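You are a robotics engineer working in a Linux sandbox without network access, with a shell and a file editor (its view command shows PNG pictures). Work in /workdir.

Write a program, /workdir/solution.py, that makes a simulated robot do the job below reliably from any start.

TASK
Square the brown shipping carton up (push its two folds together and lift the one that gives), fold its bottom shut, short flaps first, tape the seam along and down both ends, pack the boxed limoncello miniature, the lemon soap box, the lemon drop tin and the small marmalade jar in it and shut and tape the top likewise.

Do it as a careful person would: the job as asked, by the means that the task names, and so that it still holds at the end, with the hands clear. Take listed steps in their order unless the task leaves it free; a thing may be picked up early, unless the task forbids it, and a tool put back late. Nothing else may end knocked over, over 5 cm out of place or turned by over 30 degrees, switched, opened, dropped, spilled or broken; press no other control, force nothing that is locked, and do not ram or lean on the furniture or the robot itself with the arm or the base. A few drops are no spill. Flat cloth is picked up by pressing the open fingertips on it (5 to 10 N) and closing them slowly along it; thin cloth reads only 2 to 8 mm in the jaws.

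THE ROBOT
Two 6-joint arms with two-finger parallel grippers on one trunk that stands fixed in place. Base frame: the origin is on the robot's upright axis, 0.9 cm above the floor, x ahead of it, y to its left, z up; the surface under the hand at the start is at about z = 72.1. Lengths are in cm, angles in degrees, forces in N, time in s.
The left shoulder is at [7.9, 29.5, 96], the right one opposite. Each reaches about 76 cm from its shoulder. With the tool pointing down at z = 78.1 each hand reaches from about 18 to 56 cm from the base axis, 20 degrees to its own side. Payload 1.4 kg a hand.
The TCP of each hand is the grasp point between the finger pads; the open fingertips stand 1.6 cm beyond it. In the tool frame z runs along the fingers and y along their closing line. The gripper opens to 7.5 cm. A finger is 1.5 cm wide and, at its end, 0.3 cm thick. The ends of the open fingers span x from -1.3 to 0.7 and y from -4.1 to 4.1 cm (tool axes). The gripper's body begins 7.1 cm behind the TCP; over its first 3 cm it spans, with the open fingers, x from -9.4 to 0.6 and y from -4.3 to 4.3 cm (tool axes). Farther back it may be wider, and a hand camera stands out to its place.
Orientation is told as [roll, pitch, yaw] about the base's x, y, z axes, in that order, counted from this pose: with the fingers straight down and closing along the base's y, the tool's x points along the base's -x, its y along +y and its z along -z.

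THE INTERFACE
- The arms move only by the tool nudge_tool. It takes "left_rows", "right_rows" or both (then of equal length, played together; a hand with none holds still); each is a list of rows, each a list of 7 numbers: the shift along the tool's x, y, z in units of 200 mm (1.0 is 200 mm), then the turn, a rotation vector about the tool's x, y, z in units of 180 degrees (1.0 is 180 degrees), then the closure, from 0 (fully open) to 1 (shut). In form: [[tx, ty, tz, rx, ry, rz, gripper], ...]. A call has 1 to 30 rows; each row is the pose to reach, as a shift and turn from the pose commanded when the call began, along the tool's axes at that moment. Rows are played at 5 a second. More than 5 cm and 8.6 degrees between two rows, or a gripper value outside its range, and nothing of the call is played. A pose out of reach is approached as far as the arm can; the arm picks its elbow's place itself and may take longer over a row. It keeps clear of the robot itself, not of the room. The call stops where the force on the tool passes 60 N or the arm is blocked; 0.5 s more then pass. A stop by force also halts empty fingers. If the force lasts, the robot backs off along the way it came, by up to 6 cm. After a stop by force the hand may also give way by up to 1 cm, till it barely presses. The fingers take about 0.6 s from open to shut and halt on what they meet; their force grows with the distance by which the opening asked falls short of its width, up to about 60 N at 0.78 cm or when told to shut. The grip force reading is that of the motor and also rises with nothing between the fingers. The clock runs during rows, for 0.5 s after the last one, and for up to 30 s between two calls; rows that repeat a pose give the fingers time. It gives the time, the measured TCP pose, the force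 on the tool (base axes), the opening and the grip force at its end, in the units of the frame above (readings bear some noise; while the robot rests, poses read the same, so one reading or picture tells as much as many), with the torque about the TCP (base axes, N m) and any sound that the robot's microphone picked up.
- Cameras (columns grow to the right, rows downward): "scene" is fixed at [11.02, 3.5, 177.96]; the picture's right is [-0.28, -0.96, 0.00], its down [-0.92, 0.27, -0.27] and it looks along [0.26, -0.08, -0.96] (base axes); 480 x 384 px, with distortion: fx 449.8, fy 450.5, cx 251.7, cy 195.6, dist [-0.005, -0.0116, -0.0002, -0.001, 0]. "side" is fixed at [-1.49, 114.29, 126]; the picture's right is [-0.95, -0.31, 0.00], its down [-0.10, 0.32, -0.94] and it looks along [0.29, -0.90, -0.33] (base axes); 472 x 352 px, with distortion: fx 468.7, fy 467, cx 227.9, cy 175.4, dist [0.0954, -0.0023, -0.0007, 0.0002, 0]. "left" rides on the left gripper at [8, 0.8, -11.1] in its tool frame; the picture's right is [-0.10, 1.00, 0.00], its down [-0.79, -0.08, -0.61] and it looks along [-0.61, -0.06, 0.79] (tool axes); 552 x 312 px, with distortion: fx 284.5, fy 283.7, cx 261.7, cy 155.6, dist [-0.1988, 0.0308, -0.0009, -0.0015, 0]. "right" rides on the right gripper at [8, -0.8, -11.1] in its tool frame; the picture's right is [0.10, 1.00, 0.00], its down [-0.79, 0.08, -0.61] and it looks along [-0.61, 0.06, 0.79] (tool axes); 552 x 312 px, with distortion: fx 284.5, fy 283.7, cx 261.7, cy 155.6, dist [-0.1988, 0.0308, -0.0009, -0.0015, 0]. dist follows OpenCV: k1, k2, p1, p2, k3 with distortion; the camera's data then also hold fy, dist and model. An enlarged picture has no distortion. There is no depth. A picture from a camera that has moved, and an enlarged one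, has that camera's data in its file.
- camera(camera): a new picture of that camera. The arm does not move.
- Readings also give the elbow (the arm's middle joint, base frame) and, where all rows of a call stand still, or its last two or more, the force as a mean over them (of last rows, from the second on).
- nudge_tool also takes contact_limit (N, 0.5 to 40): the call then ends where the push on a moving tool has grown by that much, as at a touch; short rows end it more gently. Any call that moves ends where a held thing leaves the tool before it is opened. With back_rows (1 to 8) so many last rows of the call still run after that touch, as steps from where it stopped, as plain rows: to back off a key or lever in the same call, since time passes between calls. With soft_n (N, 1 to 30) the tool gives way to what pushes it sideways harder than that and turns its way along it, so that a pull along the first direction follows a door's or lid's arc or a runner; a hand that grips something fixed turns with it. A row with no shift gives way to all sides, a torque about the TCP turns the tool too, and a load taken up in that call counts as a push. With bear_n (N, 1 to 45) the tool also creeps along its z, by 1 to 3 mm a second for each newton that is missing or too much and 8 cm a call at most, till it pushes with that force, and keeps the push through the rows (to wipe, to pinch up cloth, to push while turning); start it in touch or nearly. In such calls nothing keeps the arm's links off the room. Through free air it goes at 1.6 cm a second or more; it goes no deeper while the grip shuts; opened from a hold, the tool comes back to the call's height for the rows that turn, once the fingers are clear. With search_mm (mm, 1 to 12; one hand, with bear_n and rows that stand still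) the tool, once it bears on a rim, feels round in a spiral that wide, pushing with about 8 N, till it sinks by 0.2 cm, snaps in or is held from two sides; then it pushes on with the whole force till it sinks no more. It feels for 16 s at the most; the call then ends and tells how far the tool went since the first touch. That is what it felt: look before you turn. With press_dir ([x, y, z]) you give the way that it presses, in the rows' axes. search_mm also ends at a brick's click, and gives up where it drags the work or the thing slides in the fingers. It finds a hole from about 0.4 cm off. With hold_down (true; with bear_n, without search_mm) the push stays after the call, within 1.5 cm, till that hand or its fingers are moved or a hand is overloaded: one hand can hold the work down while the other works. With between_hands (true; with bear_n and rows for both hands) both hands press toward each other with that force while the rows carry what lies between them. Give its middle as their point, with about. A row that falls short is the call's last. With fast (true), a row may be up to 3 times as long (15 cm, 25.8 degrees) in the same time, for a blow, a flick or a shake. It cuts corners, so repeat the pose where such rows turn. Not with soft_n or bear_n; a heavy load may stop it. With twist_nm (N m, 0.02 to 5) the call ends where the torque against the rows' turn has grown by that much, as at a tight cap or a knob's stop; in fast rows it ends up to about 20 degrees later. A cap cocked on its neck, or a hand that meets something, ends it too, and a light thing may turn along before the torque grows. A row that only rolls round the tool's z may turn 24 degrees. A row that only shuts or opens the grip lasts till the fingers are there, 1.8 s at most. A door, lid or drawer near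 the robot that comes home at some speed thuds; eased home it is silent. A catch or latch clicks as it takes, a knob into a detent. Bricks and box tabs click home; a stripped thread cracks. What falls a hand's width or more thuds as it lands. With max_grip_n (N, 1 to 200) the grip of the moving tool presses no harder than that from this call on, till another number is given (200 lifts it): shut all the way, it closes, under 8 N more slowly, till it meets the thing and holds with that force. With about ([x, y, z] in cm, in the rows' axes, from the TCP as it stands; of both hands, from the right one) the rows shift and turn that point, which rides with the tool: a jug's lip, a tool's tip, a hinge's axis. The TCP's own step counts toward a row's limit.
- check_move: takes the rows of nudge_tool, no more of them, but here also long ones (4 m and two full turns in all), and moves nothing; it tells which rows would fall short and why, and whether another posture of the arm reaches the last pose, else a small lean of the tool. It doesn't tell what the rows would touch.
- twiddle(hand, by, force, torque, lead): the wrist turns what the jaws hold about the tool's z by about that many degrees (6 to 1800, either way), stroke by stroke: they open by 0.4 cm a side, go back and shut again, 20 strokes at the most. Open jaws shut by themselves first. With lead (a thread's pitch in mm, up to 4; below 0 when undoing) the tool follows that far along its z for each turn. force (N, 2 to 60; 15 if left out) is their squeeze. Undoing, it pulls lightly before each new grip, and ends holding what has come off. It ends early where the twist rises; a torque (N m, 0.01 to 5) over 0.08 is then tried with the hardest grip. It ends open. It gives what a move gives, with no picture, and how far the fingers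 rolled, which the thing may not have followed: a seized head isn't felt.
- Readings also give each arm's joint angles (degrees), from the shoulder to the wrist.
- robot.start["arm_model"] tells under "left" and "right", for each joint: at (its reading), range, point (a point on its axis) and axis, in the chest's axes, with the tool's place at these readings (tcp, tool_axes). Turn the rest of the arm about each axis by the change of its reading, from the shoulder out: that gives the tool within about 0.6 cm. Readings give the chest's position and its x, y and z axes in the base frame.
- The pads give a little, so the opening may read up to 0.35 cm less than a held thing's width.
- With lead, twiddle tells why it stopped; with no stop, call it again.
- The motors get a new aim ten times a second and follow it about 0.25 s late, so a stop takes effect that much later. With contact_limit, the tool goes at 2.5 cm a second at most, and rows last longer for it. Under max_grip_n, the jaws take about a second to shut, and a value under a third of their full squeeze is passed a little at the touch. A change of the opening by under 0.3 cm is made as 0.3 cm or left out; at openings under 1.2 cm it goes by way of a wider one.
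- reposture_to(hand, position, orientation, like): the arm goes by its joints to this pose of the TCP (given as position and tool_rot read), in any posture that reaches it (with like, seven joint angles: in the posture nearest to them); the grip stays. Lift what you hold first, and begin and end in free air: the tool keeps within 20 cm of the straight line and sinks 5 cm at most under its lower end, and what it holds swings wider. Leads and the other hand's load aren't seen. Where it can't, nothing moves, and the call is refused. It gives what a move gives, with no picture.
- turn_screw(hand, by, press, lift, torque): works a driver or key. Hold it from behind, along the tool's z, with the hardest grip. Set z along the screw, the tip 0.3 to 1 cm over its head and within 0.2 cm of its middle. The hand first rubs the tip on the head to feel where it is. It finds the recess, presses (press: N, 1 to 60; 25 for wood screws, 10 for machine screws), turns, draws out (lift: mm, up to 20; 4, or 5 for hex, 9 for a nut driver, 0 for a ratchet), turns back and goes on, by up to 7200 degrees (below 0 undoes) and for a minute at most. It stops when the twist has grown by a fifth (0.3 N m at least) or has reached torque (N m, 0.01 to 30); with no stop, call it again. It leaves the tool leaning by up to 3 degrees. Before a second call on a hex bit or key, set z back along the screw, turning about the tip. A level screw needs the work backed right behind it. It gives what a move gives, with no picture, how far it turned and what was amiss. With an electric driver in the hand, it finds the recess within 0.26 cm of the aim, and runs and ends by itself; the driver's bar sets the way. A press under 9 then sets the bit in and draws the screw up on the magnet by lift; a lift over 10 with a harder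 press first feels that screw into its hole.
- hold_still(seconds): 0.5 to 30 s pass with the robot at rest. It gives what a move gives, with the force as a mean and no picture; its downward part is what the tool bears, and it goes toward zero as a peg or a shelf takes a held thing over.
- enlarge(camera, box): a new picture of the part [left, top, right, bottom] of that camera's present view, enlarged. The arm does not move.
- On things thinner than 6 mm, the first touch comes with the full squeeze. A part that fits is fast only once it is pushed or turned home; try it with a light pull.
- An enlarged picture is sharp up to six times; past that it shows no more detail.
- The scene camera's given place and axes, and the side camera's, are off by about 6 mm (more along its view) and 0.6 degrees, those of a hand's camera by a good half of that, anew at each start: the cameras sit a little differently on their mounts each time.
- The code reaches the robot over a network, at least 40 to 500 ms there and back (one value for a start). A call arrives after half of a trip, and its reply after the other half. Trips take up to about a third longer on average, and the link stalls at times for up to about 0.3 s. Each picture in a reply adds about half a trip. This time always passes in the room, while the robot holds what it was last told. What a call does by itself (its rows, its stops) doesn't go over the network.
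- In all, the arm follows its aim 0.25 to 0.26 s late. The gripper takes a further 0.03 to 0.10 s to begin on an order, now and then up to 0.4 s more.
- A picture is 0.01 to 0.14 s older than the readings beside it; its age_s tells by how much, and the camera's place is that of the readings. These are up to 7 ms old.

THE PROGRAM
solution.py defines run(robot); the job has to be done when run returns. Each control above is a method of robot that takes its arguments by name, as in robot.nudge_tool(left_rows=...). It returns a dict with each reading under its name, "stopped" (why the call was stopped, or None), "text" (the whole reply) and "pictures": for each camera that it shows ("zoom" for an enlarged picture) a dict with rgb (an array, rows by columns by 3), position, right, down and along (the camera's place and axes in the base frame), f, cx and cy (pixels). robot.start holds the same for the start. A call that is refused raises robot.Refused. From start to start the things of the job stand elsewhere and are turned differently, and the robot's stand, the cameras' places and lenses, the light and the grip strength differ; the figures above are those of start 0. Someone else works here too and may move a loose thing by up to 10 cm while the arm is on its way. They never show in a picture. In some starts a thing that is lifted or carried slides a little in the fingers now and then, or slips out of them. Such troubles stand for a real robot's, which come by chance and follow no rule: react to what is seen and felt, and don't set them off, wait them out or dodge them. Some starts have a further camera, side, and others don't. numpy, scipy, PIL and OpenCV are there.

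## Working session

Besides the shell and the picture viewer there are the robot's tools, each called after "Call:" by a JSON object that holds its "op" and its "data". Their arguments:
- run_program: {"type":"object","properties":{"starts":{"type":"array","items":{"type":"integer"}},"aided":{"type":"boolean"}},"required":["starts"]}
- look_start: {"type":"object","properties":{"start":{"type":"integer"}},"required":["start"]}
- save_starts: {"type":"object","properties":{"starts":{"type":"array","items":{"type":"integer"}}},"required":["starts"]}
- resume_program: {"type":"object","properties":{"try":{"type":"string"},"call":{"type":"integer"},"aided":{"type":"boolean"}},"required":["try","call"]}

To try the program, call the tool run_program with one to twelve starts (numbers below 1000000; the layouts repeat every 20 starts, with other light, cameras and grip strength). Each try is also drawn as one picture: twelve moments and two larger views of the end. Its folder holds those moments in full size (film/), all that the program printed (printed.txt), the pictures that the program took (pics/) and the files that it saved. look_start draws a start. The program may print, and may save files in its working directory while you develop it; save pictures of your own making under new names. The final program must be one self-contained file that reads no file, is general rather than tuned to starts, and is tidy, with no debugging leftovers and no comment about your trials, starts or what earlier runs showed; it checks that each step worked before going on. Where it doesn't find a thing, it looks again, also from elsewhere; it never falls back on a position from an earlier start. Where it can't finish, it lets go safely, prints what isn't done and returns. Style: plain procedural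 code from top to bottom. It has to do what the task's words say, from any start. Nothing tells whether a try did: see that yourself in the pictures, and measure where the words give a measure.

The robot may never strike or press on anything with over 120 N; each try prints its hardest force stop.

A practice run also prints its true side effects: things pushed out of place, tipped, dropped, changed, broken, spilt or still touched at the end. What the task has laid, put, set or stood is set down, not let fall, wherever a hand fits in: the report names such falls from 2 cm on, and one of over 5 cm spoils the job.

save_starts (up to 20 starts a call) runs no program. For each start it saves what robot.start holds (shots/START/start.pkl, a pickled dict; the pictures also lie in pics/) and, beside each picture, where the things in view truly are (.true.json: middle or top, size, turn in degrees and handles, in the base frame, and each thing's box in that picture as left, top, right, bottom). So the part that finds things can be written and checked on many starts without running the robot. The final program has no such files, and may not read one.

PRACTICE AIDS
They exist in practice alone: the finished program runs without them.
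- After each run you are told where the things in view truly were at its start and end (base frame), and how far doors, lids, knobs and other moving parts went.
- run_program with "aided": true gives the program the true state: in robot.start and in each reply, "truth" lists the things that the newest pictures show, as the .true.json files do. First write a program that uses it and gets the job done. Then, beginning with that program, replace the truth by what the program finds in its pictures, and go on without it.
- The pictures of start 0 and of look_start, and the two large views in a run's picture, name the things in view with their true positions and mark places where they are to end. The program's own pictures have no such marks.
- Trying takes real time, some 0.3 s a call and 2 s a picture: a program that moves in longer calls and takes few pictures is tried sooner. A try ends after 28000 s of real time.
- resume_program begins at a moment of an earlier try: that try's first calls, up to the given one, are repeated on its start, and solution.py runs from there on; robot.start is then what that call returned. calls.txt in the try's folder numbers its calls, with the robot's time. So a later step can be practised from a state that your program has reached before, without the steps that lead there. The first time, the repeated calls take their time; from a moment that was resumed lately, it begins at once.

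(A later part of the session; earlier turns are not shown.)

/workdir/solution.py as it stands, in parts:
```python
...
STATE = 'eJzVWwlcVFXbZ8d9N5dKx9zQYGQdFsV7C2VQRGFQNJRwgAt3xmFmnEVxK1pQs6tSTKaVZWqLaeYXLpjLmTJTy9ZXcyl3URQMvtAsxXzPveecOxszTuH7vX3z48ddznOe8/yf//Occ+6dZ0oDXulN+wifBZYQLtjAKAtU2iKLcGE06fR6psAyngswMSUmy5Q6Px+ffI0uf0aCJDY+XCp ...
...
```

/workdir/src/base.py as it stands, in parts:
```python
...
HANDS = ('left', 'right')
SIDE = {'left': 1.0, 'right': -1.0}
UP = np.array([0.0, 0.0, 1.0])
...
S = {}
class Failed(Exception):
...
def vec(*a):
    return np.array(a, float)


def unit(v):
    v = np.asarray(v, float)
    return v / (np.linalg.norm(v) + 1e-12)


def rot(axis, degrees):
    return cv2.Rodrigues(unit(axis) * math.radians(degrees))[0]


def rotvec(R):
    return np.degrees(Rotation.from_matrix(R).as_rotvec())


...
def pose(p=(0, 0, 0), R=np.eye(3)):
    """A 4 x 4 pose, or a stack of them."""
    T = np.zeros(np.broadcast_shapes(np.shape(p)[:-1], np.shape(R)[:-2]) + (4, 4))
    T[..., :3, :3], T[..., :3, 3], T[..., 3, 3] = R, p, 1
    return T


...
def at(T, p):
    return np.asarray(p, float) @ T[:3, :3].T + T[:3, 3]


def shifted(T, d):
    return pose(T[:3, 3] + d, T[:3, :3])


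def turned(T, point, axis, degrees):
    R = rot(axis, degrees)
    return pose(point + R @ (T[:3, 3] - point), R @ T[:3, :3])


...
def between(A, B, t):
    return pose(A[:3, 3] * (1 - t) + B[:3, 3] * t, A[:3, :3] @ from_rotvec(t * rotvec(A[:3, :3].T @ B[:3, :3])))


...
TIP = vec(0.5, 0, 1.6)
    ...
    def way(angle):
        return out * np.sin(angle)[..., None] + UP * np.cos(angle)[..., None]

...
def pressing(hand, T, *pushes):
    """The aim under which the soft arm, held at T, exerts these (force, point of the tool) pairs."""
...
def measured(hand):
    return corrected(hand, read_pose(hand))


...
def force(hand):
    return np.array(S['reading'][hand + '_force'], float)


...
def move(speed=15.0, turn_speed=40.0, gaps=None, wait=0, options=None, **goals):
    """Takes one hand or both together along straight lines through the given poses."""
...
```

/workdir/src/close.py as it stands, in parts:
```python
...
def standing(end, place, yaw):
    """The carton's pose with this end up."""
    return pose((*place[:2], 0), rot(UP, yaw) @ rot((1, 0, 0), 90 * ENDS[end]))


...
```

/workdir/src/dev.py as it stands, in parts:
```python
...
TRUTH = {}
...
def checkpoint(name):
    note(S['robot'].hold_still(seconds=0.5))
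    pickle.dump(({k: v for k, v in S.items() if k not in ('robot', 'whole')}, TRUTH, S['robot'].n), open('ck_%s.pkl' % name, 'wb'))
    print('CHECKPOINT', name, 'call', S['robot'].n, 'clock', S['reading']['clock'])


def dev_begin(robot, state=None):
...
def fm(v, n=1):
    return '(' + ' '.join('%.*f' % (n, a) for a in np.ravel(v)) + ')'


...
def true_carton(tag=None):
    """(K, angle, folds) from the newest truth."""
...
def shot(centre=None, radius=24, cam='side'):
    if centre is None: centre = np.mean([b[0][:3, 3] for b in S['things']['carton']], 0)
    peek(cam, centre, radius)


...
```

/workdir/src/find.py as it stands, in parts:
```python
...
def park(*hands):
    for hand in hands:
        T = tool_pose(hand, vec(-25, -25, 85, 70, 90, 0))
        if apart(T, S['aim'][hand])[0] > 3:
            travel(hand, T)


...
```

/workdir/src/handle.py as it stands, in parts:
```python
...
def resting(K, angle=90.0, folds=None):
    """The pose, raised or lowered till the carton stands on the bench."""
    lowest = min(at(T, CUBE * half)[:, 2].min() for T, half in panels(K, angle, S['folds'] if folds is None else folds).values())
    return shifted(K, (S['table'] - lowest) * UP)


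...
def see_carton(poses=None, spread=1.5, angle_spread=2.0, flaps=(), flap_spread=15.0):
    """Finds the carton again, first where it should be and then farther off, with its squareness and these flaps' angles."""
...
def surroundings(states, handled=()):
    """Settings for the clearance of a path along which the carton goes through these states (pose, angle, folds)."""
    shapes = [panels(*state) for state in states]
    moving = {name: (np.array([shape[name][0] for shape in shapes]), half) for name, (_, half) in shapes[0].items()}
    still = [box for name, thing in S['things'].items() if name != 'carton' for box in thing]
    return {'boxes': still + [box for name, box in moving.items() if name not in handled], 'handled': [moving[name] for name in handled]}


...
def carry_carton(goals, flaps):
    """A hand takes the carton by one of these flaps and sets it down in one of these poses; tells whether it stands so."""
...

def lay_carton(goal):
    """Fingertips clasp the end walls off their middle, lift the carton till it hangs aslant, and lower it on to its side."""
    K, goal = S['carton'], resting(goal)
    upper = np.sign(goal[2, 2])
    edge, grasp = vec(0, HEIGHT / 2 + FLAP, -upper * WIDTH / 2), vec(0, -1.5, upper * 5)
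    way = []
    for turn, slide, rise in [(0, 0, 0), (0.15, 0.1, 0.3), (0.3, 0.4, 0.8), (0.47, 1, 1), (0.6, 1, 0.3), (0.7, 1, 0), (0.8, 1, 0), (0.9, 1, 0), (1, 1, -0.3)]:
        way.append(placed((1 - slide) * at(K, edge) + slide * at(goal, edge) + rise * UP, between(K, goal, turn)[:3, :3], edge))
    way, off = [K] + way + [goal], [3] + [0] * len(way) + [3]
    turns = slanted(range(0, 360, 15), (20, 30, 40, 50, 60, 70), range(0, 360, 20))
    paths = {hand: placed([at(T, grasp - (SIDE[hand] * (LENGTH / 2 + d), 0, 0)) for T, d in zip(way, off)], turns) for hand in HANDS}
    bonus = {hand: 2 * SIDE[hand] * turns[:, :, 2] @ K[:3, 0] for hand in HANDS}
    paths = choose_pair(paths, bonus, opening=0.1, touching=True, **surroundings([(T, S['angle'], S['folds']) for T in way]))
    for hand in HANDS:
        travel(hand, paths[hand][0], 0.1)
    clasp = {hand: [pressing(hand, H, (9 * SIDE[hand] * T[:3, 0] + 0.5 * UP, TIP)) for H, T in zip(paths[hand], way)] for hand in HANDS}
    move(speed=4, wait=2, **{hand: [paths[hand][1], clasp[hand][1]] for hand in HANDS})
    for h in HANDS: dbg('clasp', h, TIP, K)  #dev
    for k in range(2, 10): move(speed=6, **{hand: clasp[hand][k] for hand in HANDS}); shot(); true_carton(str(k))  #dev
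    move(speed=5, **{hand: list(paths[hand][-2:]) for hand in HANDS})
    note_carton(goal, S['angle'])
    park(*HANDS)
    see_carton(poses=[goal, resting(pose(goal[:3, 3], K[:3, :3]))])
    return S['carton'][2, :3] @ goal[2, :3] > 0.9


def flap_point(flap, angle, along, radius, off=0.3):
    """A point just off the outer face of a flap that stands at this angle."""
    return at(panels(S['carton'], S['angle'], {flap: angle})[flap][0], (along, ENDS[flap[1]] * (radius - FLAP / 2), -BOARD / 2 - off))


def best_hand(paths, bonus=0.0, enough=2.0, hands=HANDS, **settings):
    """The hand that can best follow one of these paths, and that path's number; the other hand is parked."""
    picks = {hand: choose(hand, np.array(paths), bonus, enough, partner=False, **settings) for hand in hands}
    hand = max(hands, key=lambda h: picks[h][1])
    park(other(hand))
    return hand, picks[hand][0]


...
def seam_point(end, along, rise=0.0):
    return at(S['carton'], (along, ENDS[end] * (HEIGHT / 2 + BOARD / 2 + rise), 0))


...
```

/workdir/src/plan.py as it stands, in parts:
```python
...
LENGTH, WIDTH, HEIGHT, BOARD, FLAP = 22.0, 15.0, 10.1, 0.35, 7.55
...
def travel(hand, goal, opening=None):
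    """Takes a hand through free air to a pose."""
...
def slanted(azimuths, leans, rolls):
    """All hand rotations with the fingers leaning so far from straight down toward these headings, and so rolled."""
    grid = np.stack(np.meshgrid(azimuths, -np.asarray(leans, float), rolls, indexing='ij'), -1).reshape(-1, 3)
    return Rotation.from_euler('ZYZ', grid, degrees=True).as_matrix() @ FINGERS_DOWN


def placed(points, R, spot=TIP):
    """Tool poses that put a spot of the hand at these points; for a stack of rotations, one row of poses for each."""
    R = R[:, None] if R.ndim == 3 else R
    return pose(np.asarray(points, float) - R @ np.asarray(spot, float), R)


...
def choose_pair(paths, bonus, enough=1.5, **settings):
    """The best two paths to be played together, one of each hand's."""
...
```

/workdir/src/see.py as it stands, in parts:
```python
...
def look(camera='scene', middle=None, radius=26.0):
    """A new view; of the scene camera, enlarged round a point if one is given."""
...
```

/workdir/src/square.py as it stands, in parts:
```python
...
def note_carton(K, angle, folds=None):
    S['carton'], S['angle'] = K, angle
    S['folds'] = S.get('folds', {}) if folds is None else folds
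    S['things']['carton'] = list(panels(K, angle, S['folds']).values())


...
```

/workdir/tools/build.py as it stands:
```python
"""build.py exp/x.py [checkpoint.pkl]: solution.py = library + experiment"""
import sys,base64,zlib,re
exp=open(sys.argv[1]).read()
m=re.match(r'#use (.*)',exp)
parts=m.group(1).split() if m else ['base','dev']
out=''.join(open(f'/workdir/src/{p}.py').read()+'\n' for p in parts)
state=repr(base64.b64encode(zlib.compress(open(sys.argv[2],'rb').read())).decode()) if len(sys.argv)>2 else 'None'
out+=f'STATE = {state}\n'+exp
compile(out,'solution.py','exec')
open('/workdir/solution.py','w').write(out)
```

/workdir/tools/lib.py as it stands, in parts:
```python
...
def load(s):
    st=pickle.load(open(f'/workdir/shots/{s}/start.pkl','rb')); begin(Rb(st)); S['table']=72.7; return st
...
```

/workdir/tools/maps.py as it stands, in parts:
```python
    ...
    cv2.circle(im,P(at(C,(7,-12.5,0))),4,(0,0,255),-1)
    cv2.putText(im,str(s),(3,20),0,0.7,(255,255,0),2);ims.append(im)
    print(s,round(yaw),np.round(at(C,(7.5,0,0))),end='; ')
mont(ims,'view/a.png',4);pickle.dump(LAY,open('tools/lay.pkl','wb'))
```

Call:
{"op": "resume_program", "data": {"try": "055_start15", "call": 310, "aided": true}}

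```text
start 15: the program ran to its end; ended at 953 s after 52 calls; force stops 0; side effects: none; picture: runs/057_start15/film.png
truly, at the start (base frame, cm): brown shipping carton middle [49.6, -11.7, 72.2], turned -96.0 degrees; boxed limoncello miniature middle [62.2, 21.3, 74.7], turned 172.0 degrees; brown shipping carton inside top [45.1, -11.2, 79.9], turned -96.0 degrees; lemon soap box middle [63.9, 29.9, 74.3], turned 172.0 degrees; lemon drop tin middle [64.5, 9.8, 74.2], turned 169.0 degrees; small marmalade jar middle [55.7, 11.5, 74.8], turned 169.0 degrees; brown shipping carton front bottom flap middle [40.7, -10.8, 72.2], turned to 0.0 degrees (shut 90.0, open 0.0); brown shipping carton back bottom flap middle [39.2, -25.7, 73.1], turned to 0.0 degrees (shut 90.0, open 0.0); brown shipping carton left bottom flap middle [41.5, -7.3, 72.8], turned to 0.0 degrees (shut 90.0, open 0.0); brown shipping carton back wall middle [48.0, -26.6, 73.1], turned to 178.0 degrees (shut 90.0, open 0.0); brown shipping carton left wall middle [49.9, -8.2, 72.8], turned to 2.0 degrees (shut 90.0, open 0.0); terracotta tile middle [45.8, 64.3, 72.5], turned -88.0 degrees; brown shipping carton front top flap middle [58.4, -12.6, 72.2], turned to 0.0 degrees (shut 90.0, open 0.0); brown shipping carton left top flap middle [58.4, -9.1, 72.8], turned to 0.0 degrees (shut 90.0, open 0.0); brown shipping carton back top flap middle [56.9, -27.5, 73.1], turned to 0.0 degrees (shut 90.0, open 0.0); folded blue t-shirt middle [65.2, 64.1, 77.2], turned -87.0 degrees
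truly, at the end (base frame, cm): brown shipping carton middle [45.8, -12.6, 84.7], turned -78.0 degrees; boxed limoncello miniature middle [62.2, 21.3, 74.7], turned 172.0 degrees; brown shipping carton inside top [53.3, -11.1, 89.1], turned -78.0 degrees; lemon soap box middle [63.9, 29.9, 74.3], turned 172.0 degrees; lemon drop tin middle [64.5, 9.8, 74.2], turned 169.0 degrees; small marmalade jar middle [55.7, 11.5, 74.8], turned 169.0 degrees
truly, parts that move: brown shipping carton front bottom flap turns from 90 (shut) to 0 (open) degrees: 0 at the start, 0 to 90.3 on the way, 90.2 at the end; brown shipping carton back bottom flap turns from 90 (shut) to 0 (open) degrees: 0 at the start, 0 to 90.3 on the way, 90.2 at the end; brown shipping carton left bottom flap turns from 90 (shut) to 0 (open) degrees: 0 at the start, 0 to 90 on the way, 89.9 at the end; brown shipping carton back wall turns from 90 (shut) to 0 (open) degrees: 178 at the start, 91.4 to 178 on the way, 91.4 at the end; brown shipping carton left wall turns from 90 (shut) to 0 (open) degrees: 2 at the start, 2 to 88.6 on the way, 88.6 at the end; brown shipping carton front top flap turns from 90 (shut) to 0 (open) degrees: 0 at the start, -0.2 to 0 on the way, -0.2 at the end; brown shipping carton left top flap turns from 90 (shut) to 0 (open) degrees: 0 at the start, 0 to 0 on the way, 0 at the end; brown shipping carton back top flap turns from 90 (shut) to 0 (open) degrees: 0 at the start, 0 to 1.2 on the way, 1 at the end
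az -41 20 ['(-0.15 0.34 0.93)', '(0.91 -0.00 0.41)'] ['(-11.6 -1.4 -3.9)(-19 -0 -3)', '(10.5 -2.0 0.6)(15 -0 4)'] (41.1 -20.0 92.3) (-0.89 0.45 -0.04)
az -53 9 ['(-0.36 -0.03 0.93)', '(-0.07 -0.72 0.69)'] ['(-11.7 -1.1 0.5)(-10 2 0)', '(11.6 -0.9 -0.3)(9 2 -2)'] (45.2 -14.8 91.7) (-0.53 0.85 -0.02)
CHECKPOINT spun call 349 clock 918.4
(53.3 -10.6 83.9)
az -76 9 ['(-0.04 -0.34 0.94)', '(0.57 0.01 0.82)'] ['(-11.3 -1.7 0.2)(-8 2 1)', '(11.3 -1.6 -0.1)(11 2 2)'] (49.5 -11.8 89.7) (-0.20 0.98 0.00)
```

```bash
cd /workdir && cat > exp/f4.py <<'E'
#use base plan see find square handle tape close dev
def where():
    shot(); t=[t for k,t in TRUTH.items() if k in ('carton back wall',)][0]; return vec(*t['centre'])
def run(robot):
    robot=dev_begin(robot,STATE); S['whole']=look(); S['verbose']=False
    turns=slanted(range(0,360,10),range(0,71,5),range(0,360,10)); sg=1
    for opening,n in ((0.1,(0,0,1)),(0.1,(-0.4,0,0.9)),(0.1,(0.5,0,0.85)),(0.1,(0.85,0,0.5)),(0.1,(0,0.35,0.94)),(0.1,(0,-0.7,0.7)),(0.1,(-0.3,0.6,0.7)),(4,(0,0,1)),(4,(0.5,0,0.85))):
        R=turns[-turns[:,2,:]@unit(n)>0.993]
        P=placed([seam_point('bottom',0,z)+4.5*S['carton'][:3,2]*(opening<1) for z in (3,0)],R)
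        hand,k=best_hand(P,opening=opening,touching=True); T=P[k][1]
        travel(hand,P[k][0],opening); move(speed=4,wait=1,**{hand:[T,pressing(hand,T,(-8*UP,TIP))]}); a=where(); ta=at(measured(hand),TIP)
        d=S['carton'][:3,2]*sg; sg=-sg
        move(speed=2,wait=1,**{hand:pressing(hand,shifted(T,2.5*d),(-8*UP,TIP))}); b=where(); tb=at(measured(hand),TIP)
        print(opening,hand,fm(-T[2,:3],2),'tip %.1f carton %.1f'%((tb-ta)@d,(b-a)@d),fm(force(hand)@S['carton'][:3,:3],0))
        move(speed=6,**{hand:[shifted(T,2.5*d),P[k][0]]}); note_carton(shifted(S['carton'],(b-a)*vec(1,1,0)),S['angle'])
E
python tools/build.py exp/f4.py runs/055_start15/ck_taped.pkl && python tools/dry.py 15
```

```text
dry ok
```

Call:
{"op": "resume_program", "data": {"try": "055_start15", "call": 310, "aided": true}}

```text
start 15: the program ran to its end; ended at 943 s after 59 calls; force stops 0; side effects: none; picture: runs/058_start15/film.png
truly, at the start (base frame, cm): brown shipping carton middle [49.6, -11.7, 72.2], turned -96.0 degrees; boxed limoncello miniature middle [62.2, 21.3, 74.7], turned 172.0 degrees; brown shipping carton inside top [45.1, -11.2, 79.9], turned -96.0 degrees; lemon soap box middle [63.9, 29.9, 74.3], turned 172.0 degrees; lemon drop tin middle [64.5, 9.8, 74.2], turned 169.0 degrees; small marmalade jar middle [55.7, 11.5, 74.8], turned 169.0 degrees; brown shipping carton front bottom flap middle [40.7, -10.8, 72.2], turned to 0.0 degrees (shut 90.0, open 0.0); brown shipping carton back bottom flap middle [39.2, -25.7, 73.1], turned to 0.0 degrees (shut 90.0, open 0.0); brown shipping carton left bottom flap middle [41.5, -7.3, 72.8], turned to 0.0 degrees (shut 90.0, open 0.0); brown shipping carton back wall middle [48.0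, -26.6, 73.1], turned to 178.0 degrees (shut 90.0, open 0.0); brown shipping carton left wall middle [49.9, -8.2, 72.8], turned to 2.0 degrees (shut 90.0, open 0.0); terracotta tile middle [45.8, 64.3, 72.5], turned -88.0 degrees; brown shipping carton front top flap middle [58.4, -12.6, 72.2], turned to 0.0 degrees (shut 90.0, open 0.0); brown shipping carton left top flap middle [58.4, -9.1, 72.8], turned to 0.0 degrees (shut 90.0, open 0.0); brown shipping carton back top flap middle [56.9, -27.5, 73.1], turned to 0.0 degrees (shut 90.0, open 0.0); folded blue t-shirt middle [65.2, 64.1, 77.2], turned -87.0 degrees
truly, at the end (base frame, cm): brown shipping carton middle [42.4, -18.9, 84.7], turned -42.0 degrees; boxed limoncello miniature middle [62.2, 21.3, 74.7], turned 172.0 degrees; brown shipping carton inside top [47.5, -13.2, 89.1], turned -42.0 degrees; lemon soap box middle [63.9, 29.9, 74.3], turned 172.0 degrees; lemon drop tin middle [64.5, 9.8, 74.2], turned 169.0 degrees; small marmalade jar middle [55.7, 11.5, 74.8], turned 169.0 degrees; brown shipping carton front bottom flap middle [45.0, -16.1, 89.7], turned to 90.2 degrees (shut 90.0, open 0.0); brown shipping carton back bottom flap middle [50.4, -10.6, 89.7], turned to 90.3 degrees (shut 90.0, open 0.0); brown shipping carton left bottom flap middle [42.2, -8.5, 89.3], turned to 90.0 degrees (shut 90.0, open 0.0); brown shipping carton back wall middle [53.0, -7.8, 84.7], turned to 91.4 degrees (shut 90.0, open 0.0); brown shipping carton left wall middle [39.4, -5.9, 84.7], turned to 88.6 degrees (shut 90.0, open 0.0); brown shipping carton front top flap middle [42.4, -19.0, 75.8], turned to -0.2 degrees (shut 90.0, open 0.0); brown shipping carton back top flap middle [52.9, -7.9, 75.8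], turned to 1.6 degrees (shut 90.0, open 0.0); brown shipping carton left top flap middle [39.4, -5.9, 76.2], turned to 0.0 degrees (shut 90.0, open 0.0); order board middle [61.8, 19.3, 72.4], turned 169.0 degrees; blue tape gun middle [55.0, -52.8, 74.9], turned 42.0 degrees
truly, parts that move: brown shipping carton front bottom flap turns from 90 (shut) to 0 (open) degrees: 0 at the start, 0 to 90.3 on the way, 90.2 at the end; brown shipping carton back bottom flap turns from 90 (shut) to 0 (open) degrees: 0 at the start, 0 to 90.3 on the way, 90.3 at the end; brown shipping carton left bottom flap turns from 90 (shut) to 0 (open) degrees: 0 at the start, 0 to 90 on the way, 90 at the end; brown shipping carton back wall turns from 90 (shut) to 0 (open) degrees: 178 at the start, 91.4 to 178 on the way, 91.4 at the end; brown shipping carton left wall turns from 90 (shut) to 0 (open) degrees: 2 at the start, 2 to 88.6 on the way, 88.6 at the end; brown shipping carton front top flap turns from 90 (shut) to 0 (open) degrees: 0 at the start, -0.2 to 6.5 on the way, -0.2 at the end; brown shipping carton left top flap turns from 90 (shut) to 0 (open) degrees: 0 at the start, 0 to 0 on the way, 0 at the end; brown shipping carton back top flap turns from 90 (shut) to 0 (open) degrees: 0 at the start, -1.5 to 7.7 on the way, 1.6 at the end
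0.1 right (0.02 0.09 1.00) tip 1.2 carton 1.1 (-1 -7 -4)
0.1 right (-0.34 0.06 0.94) tip 1.0 carton 0.8 (0 -8 3)
0.1 right (0.42 -0.00 0.91) tip 1.5 carton 1.3 (-0 -9 -1)
0.1 left (0.82 0.00 0.57) tip 2.5 carton 0.0 (2 -9 -0)
0.1 right (0.06 0.34 0.94) tip 1.2 carton 1.0 (-1 -8 -4)
0.1 left (-0.00 -0.64 0.77) tip 1.1 carton 0.8 (-1 -7 3)
0.1 left (-0.22 0.60 0.77) tip 2.4 carton 1.7 (-2 -7 -2)
4 right (0.04 0.08 1.00) tip 1.3 carton 1.0 (1 -8 3)
4 right (0.42 -0.00 0.91) tip 1.8 carton 1.5 (-2 -8 -6)
```

```bash
cd /workdir && python - <<'E'
p='src/handle.py'; s=open(p).read()
s=s.replace("""    turns = slanted(range(0, 360, 15), (20, 30, 40, 50, 60, 70), range(0, 360, 20))
    paths = {hand: placed([at(T, grasp - (SIDE[hand] * (LENGTH / 2 + d), 0, 0)) for T, d in zip(way, off)], turns) for hand in HANDS}
    bonus = {hand: 2 * SIDE[hand] * turns[:, :, 2] @ K[:3, 0] for hand in HANDS}
""","""    turns = {hand: gripping(slanted(range(0, 360, 10), range(20, 76, 7), range(0, 360, 12)), SIDE[hand] * K[:3, 0]) for hand in HANDS}
    paths = {hand: placed([at(T, grasp - (SIDE[hand] * (LENGTH / 2 + d), 0, 0)) for T, d in zip(way, off)], turns[hand]) for hand in HANDS}
    bonus = {hand: 4 * SIDE[hand] * turns[hand][:, :, 2] @ K[:3, 0] for hand in HANDS}
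""")
s=s.replace('''def lay_carton''','''def gripping(turns, push):
    """Those of the hand rotations in which the pads, and not the smooth edge of the fingers, meet what is pushed this way."""
    return turns[np.abs(turns[:, :, 0] @ push + 0.17) < 0.25]


def lay_carton''')
open(p,'w').write(s)
E
cat > exp/f1.py <<'E'
#use base plan see find square handle tape close dev
def run(robot):
    robot=dev_begin(robot,STATE); S['whole']=look()
    K=S['carton']
    L=resting(turned(K,K[:3,3],K[:3,0],-90)); L=shifted(L,-3*L[:3,1])
    ok=lay_carton(L); true_carton('laid'); checkpoint('laid')
    if ok:
        print(carry_carton([standing('top',(46,-14),-46)],[('back' if L[2,2]>0 else 'front','top')])); true_carton('flipped'); shot(); checkpoint('flipped')
E
python tools/build.py exp/f1.py runs/055_start15/ck_taped.pkl && python tools/dry.py 15 v
```

```text
   choose l free 2.1@5 room 22 z (0.60 -0.72 -0.36) q (54 27 148 -64 93 -59)
   choose r free -0.1@9 room 9 z (0.15 0.87 -0.47) q (-11 67 62 53 28 100)
   apart 15.4
clasp l (-8.72 -5.73 -5.13)(0 -0 -1)
clasp r (7.90 -0.96 -4.92)(0 -0 0)
   seen (46.6 -13.4 79.2) az -41 (88.5) share 1.00 wide 0.0
CHECKPOINT laid call 335 clock 0.0
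   choose l free 1.5@3 room 25 z (0.60 -0.62 -0.50) q (39 33 92 -5 84 -4)
   choose r free 2.0@1 room 12 z (0.24 0.00 -0.97) q (22 48 47 72 95 68)
   carry right 1.3 2 8
   seen (46.0 -14.0 77.5) az -46 (88.5) share 1.00 wide 0.0
True
CHECKPOINT flipped call 350 clock 0.0
dry ok
```

Call:
{"op": "resume_program", "data": {"try": "055_start15", "call": 310, "aided": true}}

```text
start 15: the program ran to its end; ended at 846 s after 25 calls; force stops 0; side effects: none; picture: runs/059_start15/film.png
truly, at the start (base frame, cm): brown shipping carton middle [49.6, -11.7, 72.2], turned -96.0 degrees; boxed limoncello miniature middle [62.2, 21.3, 74.7], turned 172.0 degrees; brown shipping carton inside top [45.1, -11.2, 79.9], turned -96.0 degrees; lemon soap box middle [63.9, 29.9, 74.3], turned 172.0 degrees; lemon drop tin middle [64.5, 9.8, 74.2], turned 169.0 degrees; small marmalade jar middle [55.7, 11.5, 74.8], turned 169.0 degrees; brown shipping carton front bottom flap middle [40.7, -10.8, 72.2], turned to 0.0 degrees (shut 90.0, open 0.0); brown shipping carton back bottom flap middle [39.2, -25.7, 73.1], turned to 0.0 degrees (shut 90.0, open 0.0); brown shipping carton left bottom flap middle [41.5, -7.3, 72.8], turned to 0.0 degrees (shut 90.0, open 0.0); brown shipping carton back wall middle [48.0, -26.6, 73.1], turned to 178.0 degrees (shut 90.0, open 0.0); brown shipping carton left wall middle [49.9, -8.2, 72.8], turned to 2.0 degrees (shut 90.0, open 0.0); terracotta tile middle [45.8, 64.3, 72.5], turned -88.0 degrees; brown shipping carton front top flap middle [58.4, -12.6, 72.2], turned to 0.0 degrees (shut 90.0, open 0.0); brown shipping carton left top flap middle [58.4, -9.1, 72.8], turned to 0.0 degrees (shut 90.0,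 open 0.0); brown shipping carton back top flap middle [56.9, -27.5, 73.1], turned to 0.0 degrees (shut 90.0, open 0.0); folded blue t-shirt middle [65.2, 64.1, 77.2], turned -87.0 degrees
truly, at the end (base frame, cm): brown shipping carton middle [46.2, -15.2, 84.7], turned -38.0 degrees; boxed limoncello miniature middle [62.2, 21.3, 74.7], turned 172.0 degrees; brown shipping carton inside top [50.9, -9.2, 89.1], turned -38.0 degrees; lemon soap box middle [63.9, 29.9, 74.3], turned 172.0 degrees; lemon drop tin middle [64.5, 9.8, 74.2], turned 169.0 degrees; small marmalade jar middle [55.7, 11.5, 74.8], turned 169.0 degrees
truly, parts that move: brown shipping carton front bottom flap turns from 90 (shut) to 0 (open) degrees: 0 at the start, 0 to 90.3 on the way, 90.2 at the end; brown shipping carton back bottom flap turns from 90 (shut) to 0 (open) degrees: 0 at the start, 0 to 90.3 on the way, 90.3 at the end; brown shipping carton left bottom flap turns from 90 (shut) to 0 (open) degrees: 0 at the start, 0 to 90 on the way, 90 at the end; brown shipping carton back wall turns from 90 (shut) to 0 (open) degrees: 178 at the start, 91.4 to 178 on the way, 91.4 at the end; brown shipping carton left wall turns from 90 (shut) to 0 (open) degrees: 2 at the start, 2 to 88.6 on the way, 88.6 at the end; brown shipping carton front top flap turns from 90 (shut) to 0 (open) degrees: 0 at the start, -0.3 to 0 on the way, -0.3 at the end; brown shipping carton left top flap turns from 90 (shut) to 0 (open) degrees: 0 at the start, 0 to 0 on the way, 0 at the end; brown shipping carton back top flap turns from 90 (shut) to 0 (open) degrees: 0 at the start, 0 to 3 on the way, 1.6 at the end
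   choose l free 2.1@5 room 22 z (0.60 -0.72 -0.36) q (54 27 148 -64 93 -59)
   choose r free -0.1@9 room 9 z (0.15 0.87 -0.47) q (-11 67 62 53 28 100)
   apart 15.4
clasp l (-11.47 -0.94 -5.18)(-8 8 0)
clasp r (11.49 -1.54 -4.91)(10 -6 1)
[316] 2 carton (45.4 -15.0 86.2) e az -38 z 0.08 fz -0.99 nz -0.10 ang 88.6  fb=90 rb=90 lb=90 bb=90 bt=1
[318] 3 carton (44.7 -15.7 87.2) e az -38 z 0.09 fz -0.96 nz -0.28 ang 88.6  fb=90 rb=90 lb=90 bb=90 bt=1
[320] 4 carton (41.1 -20.0 88.1) e az -38 z 0.06 fz -0.93 nz -0.35 ang 88.6  fb=90 rb=90 lb=90 bb=90 bt=1
[322] 5 carton (43.5 -17.5 87.3) e az -37 z 0.06 fz -0.91 nz -0.42 ang 88.6  fb=90 rb=90 lb=90 bb=90 bt=1
[324] 6 carton (45.4 -15.3 86.8) e az -37 z 0.01 fz -0.91 nz -0.42 ang 88.6  fb=90 rb=90 lb=90 bb=90 bt=2
[326] 7 carton (47.4 -13.3 86.5) e az -37 z -0.00 fz -0.93 nz -0.36 ang 88.6  fb=90 rb=90 lb=90 bb=90 bt=3
[328] 8 carton (49.3 -10.8 85.8) e az -36 z 0.05 fz -0.99 nz -0.09 ang 88.6  fb=90 rb=90 lb=90 bb=90 bt=2
[330] 9 carton (51.0 -9.3 84.7) e az -38 z -0.00 fz -1.00 nz 0.00 ang 88.6  fb=90 rb=90 lb=90 bb=90 bt=2
   seen (51.2 -9.1 83.9) az -37 (88.4) share 0.61 wide 0.3
[334] laid carton (51.1 -9.3 84.7) e az -38 z -0.00 fz -1.00 nz -0.00 ang 88.6  fb=90 rb=90 lb=90 bb=90 bt=2
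CHECKPOINT laid call 335 clock 846.1
```

```bash
cd /workdir && python - <<'E'
p='src/handle.py'; s=open(p).read()
s=s.replace("[(0, 0, 0), (0.15, 0.1, 0.3), (0.3, 0.4, 0.8), (0.47, 1, 1), (0.6, 1, 0.3), (0.7, 1, 0), (0.8, 1, 0), (0.9, 1, 0), (1, 1, -0.3)]",
"[(0, 0, 0), (0.12, 0.1, 0.5), (0.2, 1, 0.5)] + [(t, 1, -0.8) for t in np.linspace(0.25, 1, 7)]")
s=s.replace("(9 * SIDE[hand] * T[:3, 0] + 0.5 * UP, TIP)","(7 * SIDE[hand] * T[:3, 0], TIP)").replace("for k in range(2, 10): move","for k in range(2, 11): move").replace("; shot(); true_carton(str(k))","; look(); true_carton(str(k))")
open(p,'w').write(s)
E
sed -i 's/-3\*L\[:3,1\]/-5*L[:3,1]/' exp/f1.py; python tools/build.py exp/f1.py runs/055_start15/ck_taped.pkl && python tools/dry.py 15
```

```text
dry ok
```

Call:
{"op": "resume_program", "data": {"try": "055_start15", "call": 310, "aided": true}}

```text
start 15: the program ran to its end; ended at 848 s after 27 calls; force stops 0; side effects: none; picture: runs/060_start15/film.png
truly, at the start (base frame, cm): brown shipping carton middle [49.6, -11.7, 72.2], turned -96.0 degrees; boxed limoncello miniature middle [62.2, 21.3, 74.7], turned 172.0 degrees; brown shipping carton inside top [45.1, -11.2, 79.9], turned -96.0 degrees; lemon soap box middle [63.9, 29.9, 74.3], turned 172.0 degrees; lemon drop tin middle [64.5, 9.8, 74.2], turned 169.0 degrees; small marmalade jar middle [55.7, 11.5, 74.8], turned 169.0 degrees; brown shipping carton front bottom flap middle [40.7, -10.8, 72.2], turned to 0.0 degrees (shut 90.0, open 0.0); brown shipping carton back bottom flap middle [39.2, -25.7, 73.1], turned to 0.0 degrees (shut 90.0, open 0.0); brown shipping carton left bottom flap middle [41.5, -7.3, 72.8], turned to 0.0 degrees (shut 90.0, open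 0.0); brown shipping carton back wall middle [48.0, -26.6, 73.1], turned to 178.0 degrees (shut 90.0, open 0.0); brown shipping carton left wall middle [49.9, -8.2, 72.8], turned to 2.0 degrees (shut 90.0, open 0.0); terracotta tile middle [45.8, 64.3, 72.5], turned -88.0 degrees; brown shipping carton front top flap middle [58.4, -12.6, 72.2], turned to 0.0 degrees (shut 90.0, open 0.0); brown shipping carton left top flap middle [58.4, -9.1, 72.8], turned to 0.0 degrees (shut 90.0, open 0.0); brown shipping carton back top flap middle [56.9, -27.5, 73.1], turned to 0.0 degrees (shut 90.0, open 0.0); folded blue t-shirt middle [65.2, 64.1, 77.2], turned -87.0 degrees
truly, at the end (base frame, cm): brown shipping carton middle [47.1, -14.3, 84.7], turned -35.0 degrees; boxed limoncello miniature middle [62.2, 21.3, 74.7], turned 172.0 degrees; brown shipping carton inside top [51.5, -8.0, 89.1], turned -35.0 degrees; lemon soap box middle [63.9, 29.9, 74.3], turned 172.0 degrees; lemon drop tin middle [64.5, 9.8, 74.2], turned 169.0 degrees; small marmalade jar middle [55.7, 11.5, 74.8], turned 169.0 degrees
truly, parts that move: brown shipping carton front bottom flap turns from 90 (shut) to 0 (open) degrees: 0 at the start, 0 to 90.3 on the way, 90.2 at the end; brown shipping carton back bottom flap turns from 90 (shut) to 0 (open) degrees: 0 at the start, 0 to 90.3 on the way, 90.2 at the end; brown shipping carton left bottom flap turns from 90 (shut) to 0 (open) degrees: 0 at the start, 0 to 90 on the way, 89.9 at the end; brown shipping carton back wall turns from 90 (shut) to 0 (open) degrees: 178 at the start, 91.4 to 178 on the way, 91.4 at the end; brown shipping carton left wall turns from 90 (shut) to 0 (open) degrees: 2 at the start, 2 to 88.6 on the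 way, 88.6 at the end; brown shipping carton front top flap turns from 90 (shut) to 0 (open) degrees: 0 at the start, 0 to 0 on the way, 0 at the end; brown shipping carton left top flap turns from 90 (shut) to 0 (open) degrees: 0 at the start, 0 to 0 on the way, 0 at the end; brown shipping carton back top flap turns from 90 (shut) to 0 (open) degrees: 0 at the start, 0 to 1.2 on the way, 1.2 at the end
   choose l free 1.6@8 room 24 z (0.60 -0.72 -0.36) q (48 25 148 -62 89 -49)
   choose r free -0.1@10 room 3 z (0.15 0.87 -0.47) q (-9 68 59 51 28 104)
   apart 12.3
clasp l (-11.64 -0.64 -5.29)(-5 4 -1)
clasp r (11.45 -1.32 -4.97)(7 -4 1)
[316] 2 carton (44.9 -15.5 85.9) e az -37 z 0.05 fz -0.99 nz -0.10 ang 88.6  fb=90 rb=90 lb=90 bb=90 bt=1
[318] 3 carton (37.2 -24.4 86.4) e az -37 z -0.00 fz -0.95 nz -0.30 ang 88.6  fb=90 rb=90 lb=90 bb=90 bt=1
[320] 4 carton (37.7 -23.7 86.4) e az -35 z 0.00 fz -0.95 nz -0.30 ang 88.6  fb=90 rb=90 lb=90 bb=90 bt=1
[322] 5 carton (40.1 -20.9 86.7) e az -36 z 0.03 fz -0.95 nz -0.30 ang 88.6  fb=90 rb=90 lb=90 bb=90 bt=1
[324] 6 carton (42.5 -18.1 86.8) e az -36 z 0.04 fz -0.95 nz -0.30 ang 88.6  fb=90 rb=90 lb=90 bb=90 bt=1
[326] 7 carton (45.0 -15.6 86.7) e az -35 z 0.03 fz -0.95 nz -0.30 ang 88.6  fb=90 rb=90 lb=90 bb=90 bt=1
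[328] 8 carton (47.3 -12.9 86.2) e az -35 z -0.00 fz -0.96 nz -0.26 ang 88.6  fb=90 rb=90 lb=90 bb=90 bt=1
[330] 9 carton (49.7 -10.2 85.2) e az -35 z 0.03 fz -1.00 nz -0.04 ang 88.6  fb=90 rb=90 lb=90 bb=90 bt=1
[332] 10 carton (51.6 -8.3 84.7) e az -35 z -0.00 fz -1.00 nz 0.00 ang 88.6  fb=90 rb=90 lb=90 bb=90 bt=1
   seen (51.8 -7.9 83.9) az -35 (88.3) share 0.60 wide 0.3
[336] laid carton (51.7 -8.1 84.7) e az -35 z 0.00 fz -1.00 nz 0.00 ang 88.6  fb=90 rb=90 lb=90 bb=90 bt=1
CHECKPOINT laid call 337 clock 848.1
```

```bash
cd /workdir && python - <<'E'
p='src/handle.py'; s=open(p).read()
a=s.index('def lay_carton'); b=s.index('def flap_point')
s=s[:a]+'''def lay_carton(goal):
    """Fingertips clasp the end walls off their middle and lift; the carton swings with the left hand and is lowered on to its side."""
    K, goal = S['carton'], resting(goal)
    upper, axis = np.sign(goal[2, 2]), K[:3, 0]
    edge, grasp = vec(0, HEIGHT / 2 + FLAP, -upper * WIDTH / 2), vec(0, -1, upper * 4.8)
    stages = np.array([(0, 0, 0, 3), (0, 0, 0, 0), (0.2, 0.2, 0.8, 0), (0.5, 0.8, 1.5, 0), (0.7, 1, 2, 0), (0.85, 1, 1, 0), (1, 1, -0.3, 0), (1, 1, 0, 3)])
    way = [placed((1 - slide) * at(K, edge) + slide * at(goal, edge) + rise * UP, between(K, goal, turn)[:3, :3], edge) for turn, slide, rise, _ in stages]
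    turns = slanted(range(0, 360, 10), range(20, 90, 7), range(0, 360, 12))
    rolls = np.array([rot(UP, np.sign(rotvec(goal[:3, :3] @ K[:3, :3].T) @ axis) * 110 * turn) for turn in stages[:, 0]])
    turns = {'left': turns[turns[:, :, 2] @ axis > 0.91][:, None] @ rolls, 'right': gripping(turns, -axis)[:, None]}
    points = {hand: np.array([at(T, grasp - (SIDE[hand] * (LENGTH / 2 + off), 0, 0)) for T, off in zip(way, stages[:, 3])]) for hand in HANDS}
    paths = choose_pair({hand: pose(points[hand] - turns[hand] @ TIP, turns[hand]) for hand in HANDS},
                        {hand: 4 * SIDE[hand] * turns[hand][:, 0, :, 2] @ axis for hand in HANDS},
                        opening=0.1, touching=True, **surroundings([(T, S['angle'], S['folds']) for T in way]))
    for hand in HANDS:
        travel(hand, paths[hand][0], 0.1)
    clasp = {hand: [pressing(hand, T, (7 * SIDE[hand] * axis, TIP)) for T in paths[hand]] for hand in HANDS}
    move(speed=4, wait=2, **{hand: [paths[hand][1], clasp[hand][1]] for hand in HANDS})
    for k in range(2, 7): move(speed=5, turn_speed=20, **{hand: clasp[hand][k] for hand in HANDS}); look(); true_carton(str(k))  #dev
    move(speed=5, **{hand: list(paths[hand][-2:]) for hand in HANDS})
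    note_carton(goal, S['angle'])
    park(*HANDS)
    see_carton(poses=[goal, resting(pose(goal[:3, 3], K[:3, :3]))])
    return S['carton'][2, :3] @ goal[2, :3] > 0.9


'''+s[b:]
open(p,'w').write(s)
E
sed -i 's/-5\*L\[:3,1\]/-2*L[:3,1]/' exp/f1.py; python tools/build.py exp/f1.py runs/055_start15/ck_taped.pkl && python tools/dry.py 15
```

```text
dry ok
```

Call:
{"op": "resume_program", "data": {"try": "055_start15", "call": 310, "aided": true}}

```text
start 15: the program ran to its end; ended at 877 s after 34 calls; force stops 0; side effects: none; picture: runs/061_start15/film.png
truly, at the start (base frame, cm): brown shipping carton middle [49.6, -11.7, 72.2], turned -96.0 degrees; boxed limoncello miniature middle [62.2, 21.3, 74.7], turned 172.0 degrees; brown shipping carton inside top [45.1, -11.2, 79.9], turned -96.0 degrees; lemon soap box middle [63.9, 29.9, 74.3], turned 172.0 degrees; lemon drop tin middle [64.5, 9.8, 74.2], turned 169.0 degrees; small marmalade jar middle [55.7, 11.5, 74.8], turned 169.0 degrees; brown shipping carton front bottom flap middle [40.7, -10.8, 72.2], turned to 0.0 degrees (shut 90.0, open 0.0); brown shipping carton back bottom flap middle [39.2, -25.7, 73.1], turned to 0.0 degrees (shut 90.0, open 0.0); brown shipping carton left bottom flap middle [41.5, -7.3, 72.8], turned to 0.0 degrees (shut 90.0, open 0.0); brown shipping carton back wall middle [48.0, -26.6, 73.1], turned to 178.0 degrees (shut 90.0, open 0.0); brown shipping carton left wall middle [49.9, -8.2, 72.8], turned to 2.0 degrees (shut 90.0, open 0.0); terracotta tile middle [45.8, 64.3, 72.5], turned -88.0 degrees; brown shipping carton front top flap middle [58.4, -12.6, 72.2], turned to 0.0 degrees (shut 90.0, open 0.0); brown shipping carton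 left top flap middle [58.4, -9.1, 72.8], turned to 0.0 degrees (shut 90.0, open 0.0); brown shipping carton back top flap middle [56.9, -27.5, 73.1], turned to 0.0 degrees (shut 90.0, open 0.0); folded blue t-shirt middle [65.2, 64.1, 77.2], turned -87.0 degrees
truly, at the end (base frame, cm): brown shipping carton middle [52.1, -9.6, 77.2], turned -50.0 degrees; boxed limoncello miniature middle [62.2, 21.3, 74.7], turned 172.0 degrees; brown shipping carton inside top [46.2, -14.6, 72.8], turned -50.0 degrees; lemon soap box middle [63.9, 29.9, 74.3], turned 172.0 degrees; lemon drop tin middle [64.5, 9.8, 74.2], turned 169.0 degrees; small marmalade jar middle [55.7, 11.5, 74.8], turned 169.0 degrees; brown shipping carton back top flap middle [40.6, -19.8, 86.1], turned to 0.9 degrees (shut 90.0, open 0.0)
truly, parts that move: brown shipping carton front bottom flap turns from 90 (shut) to 0 (open) degrees: 0 at the start, 0 to 90.3 on the way, 90.2 at the end; brown shipping carton back bottom flap turns from 90 (shut) to 0 (open) degrees: 0 at the start, 0 to 90.3 on the way, 90.2 at the end; brown shipping carton left bottom flap turns from 90 (shut) to 0 (open) degrees: 0 at the start, 0 to 90 on the way, 89.9 at the end; brown shipping carton back wall turns from 90 (shut) to 0 (open) degrees: 178 at the start, 91.4 to 178 on the way, 91.4 at the end; brown shipping carton left wall turns from 90 (shut) to 0 (open) degrees: 2 at the start, 2 to 88.6 on the way, 88.6 at the end; brown shipping carton front top flap turns from 90 (shut) to 0 (open) degrees: 0 at the start, -1.4 to 0 on the way, -0.1 at the end; brown shipping carton left top flap turns from 90 (shut) to 0 (open) degrees: 0 at the start, 0 to 0 on the way, -0 at the end; brown shipping carton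 back top flap turns from 90 (shut) to 0 (open) degrees: 0 at the start, 0 to 1.2 on the way, 0.9 at the end
   choose l free 1.1@0 room 7 z (0.62 -0.74 -0.24) q (41 34 148 -78 81 48)
   choose r free 0.0@1 room 4 z (0.16 0.92 -0.36) q (-9 62 56 60 21 -75)
   apart 19.3
[316] 2 carton (45.3 -15.6 86.6) e az -39 z 0.05 fz -0.97 nz -0.22 ang 88.6  fb=90 rb=90 lb=90 bb=90 bt=1
[318] 3 carton (42.9 -19.2 86.6) e az -41 z 0.04 fz -0.61 nz -0.79 ang 88.6  fb=90 rb=90 lb=90 bb=90 bt=1
[320] 4 carton (43.1 -19.3 85.6) e az -43 z 0.09 fz -0.39 nz -0.92 ang 88.6  fb=90 rb=90 lb=90 bb=90 bt=1
[322] 5 carton (45.1 -17.1 82.8) e az -43 z 0.08 fz -0.19 nz -0.98 ang 88.6  fb=90 rb=90 lb=90 bb=90
[324] 6 carton (46.7 -15.6 80.0) e az -42 z 0.02 fz -0.00 nz -1.00 ang 88.6  fb=90 rb=90 lb=90 bb=90
   seen (46.6 -15.2 79.2) az -42 (88.9) share 0.46 wide 1.0
[328] laid carton (51.6 -20.0 84.7) e az -42 z -0.00 fz -0.00 nz -1.00 ang 21.4  
CHECKPOINT laid call 329 clock 845.5
   choose l free 1.5@3 room 18 z (0.60 -0.62 -0.50) q (39 33 92 -5 84 -4)
   choose r free 2.0@1 room 13 z (0.24 -0.00 -0.97) q (22 48 47 72 95 68)
   carry right 1.3 2 8
   seen (46.3 -14.1 77.5) az -50 (87.7) share 0.67 wide 0.0
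True
[342] flipped carton (46.3 -14.7 77.2) e az -49 z -0.00 fz 1.00 nz 0.00 ang 88.9  
CHECKPOINT flipped call 344 clock 877.0
```

```bash
cd /workdir && sed -e "s/k=3.0/k=2.4/; s/mont(ims,'view\/a.png',4)/mont(ims,'view\/a.png',5)/; s/    print(s,round(yaw).*//" -e "s/    cv2.putText(im,str(s)/    W=pose((45,-14,0),rot(UP,-47));cv2.polylines(im,[np.array([P(at(W,(x,y,0))) for x,y in((-11,-7.5),(11,-7.5),(11,7.5),(-11,7.5))])],True,(255,0,255),1)\n    cv2.putText(im,str(s)/" tools/maps.py > /tmp/maps2.py && python /tmp/maps2.py && python - <<'E'
import pickle,numpy as np,math
L=pickle.load(open('/workdir/tools/lay.pkl','rb'))
for s in range(20):
    T=L[s]['T']; o=[]
    for k in ('boxed limoncello miniature','lemon soap box','lemon drop tin','small marmalade jar'):
        if k not in T: o.append('-'); continue
        c=T[k]['centre']; d=np.array(c[:2])-(6,30); az=math.degrees(math.atan2(d[1],d[0]))
        o.append('r%.0f'%np.hypot(*d)+('/%.0f'%((T[k]['yaw']-az+90)%180-90) if 'box' in k else '')+('T' if T[k].get('tilt') else ''))
    print(s,*o,end=' | ')
E
```

```text
0 r44/-2 r44/9 r41 r51 | 1 r55/59 r63/64 r43 r49 | 2 r64/-85 r72/-86 r55 r55 | 3 r45/48 r40/39 r57 r51 | 4 r42/-5 r43/-16 r46 r37 | 5 r45/49 r40/41 r56 r51 | 6 r41/54 r34/44 r52 r48 | 7 r36/-26 r41/-37 r37 r28 | 8 r37/89 r46/89 r26 r28 | 9 r37/-86 r28/-86 r48 r48 | 10 r30/4 r31/-13 r36 r27 | 11 r57/89 r65/90 r45 r46 | 12 r48/-20 r45/-10 r49 r56 | 13 r49/6 r50/-3 r56 r46 | 14 r43/87 r51/88 r31 r33 | 15 r57/1 r58/-8 r62 r53 | 16 r43/-10 r42/1 r42 r51 | 17 r25/-44 r20/-28 r30 r35 | 18 r34/78 r25/73 r45 r43 | 19 r39/-39 r45/-47 r38 r29 | 
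```

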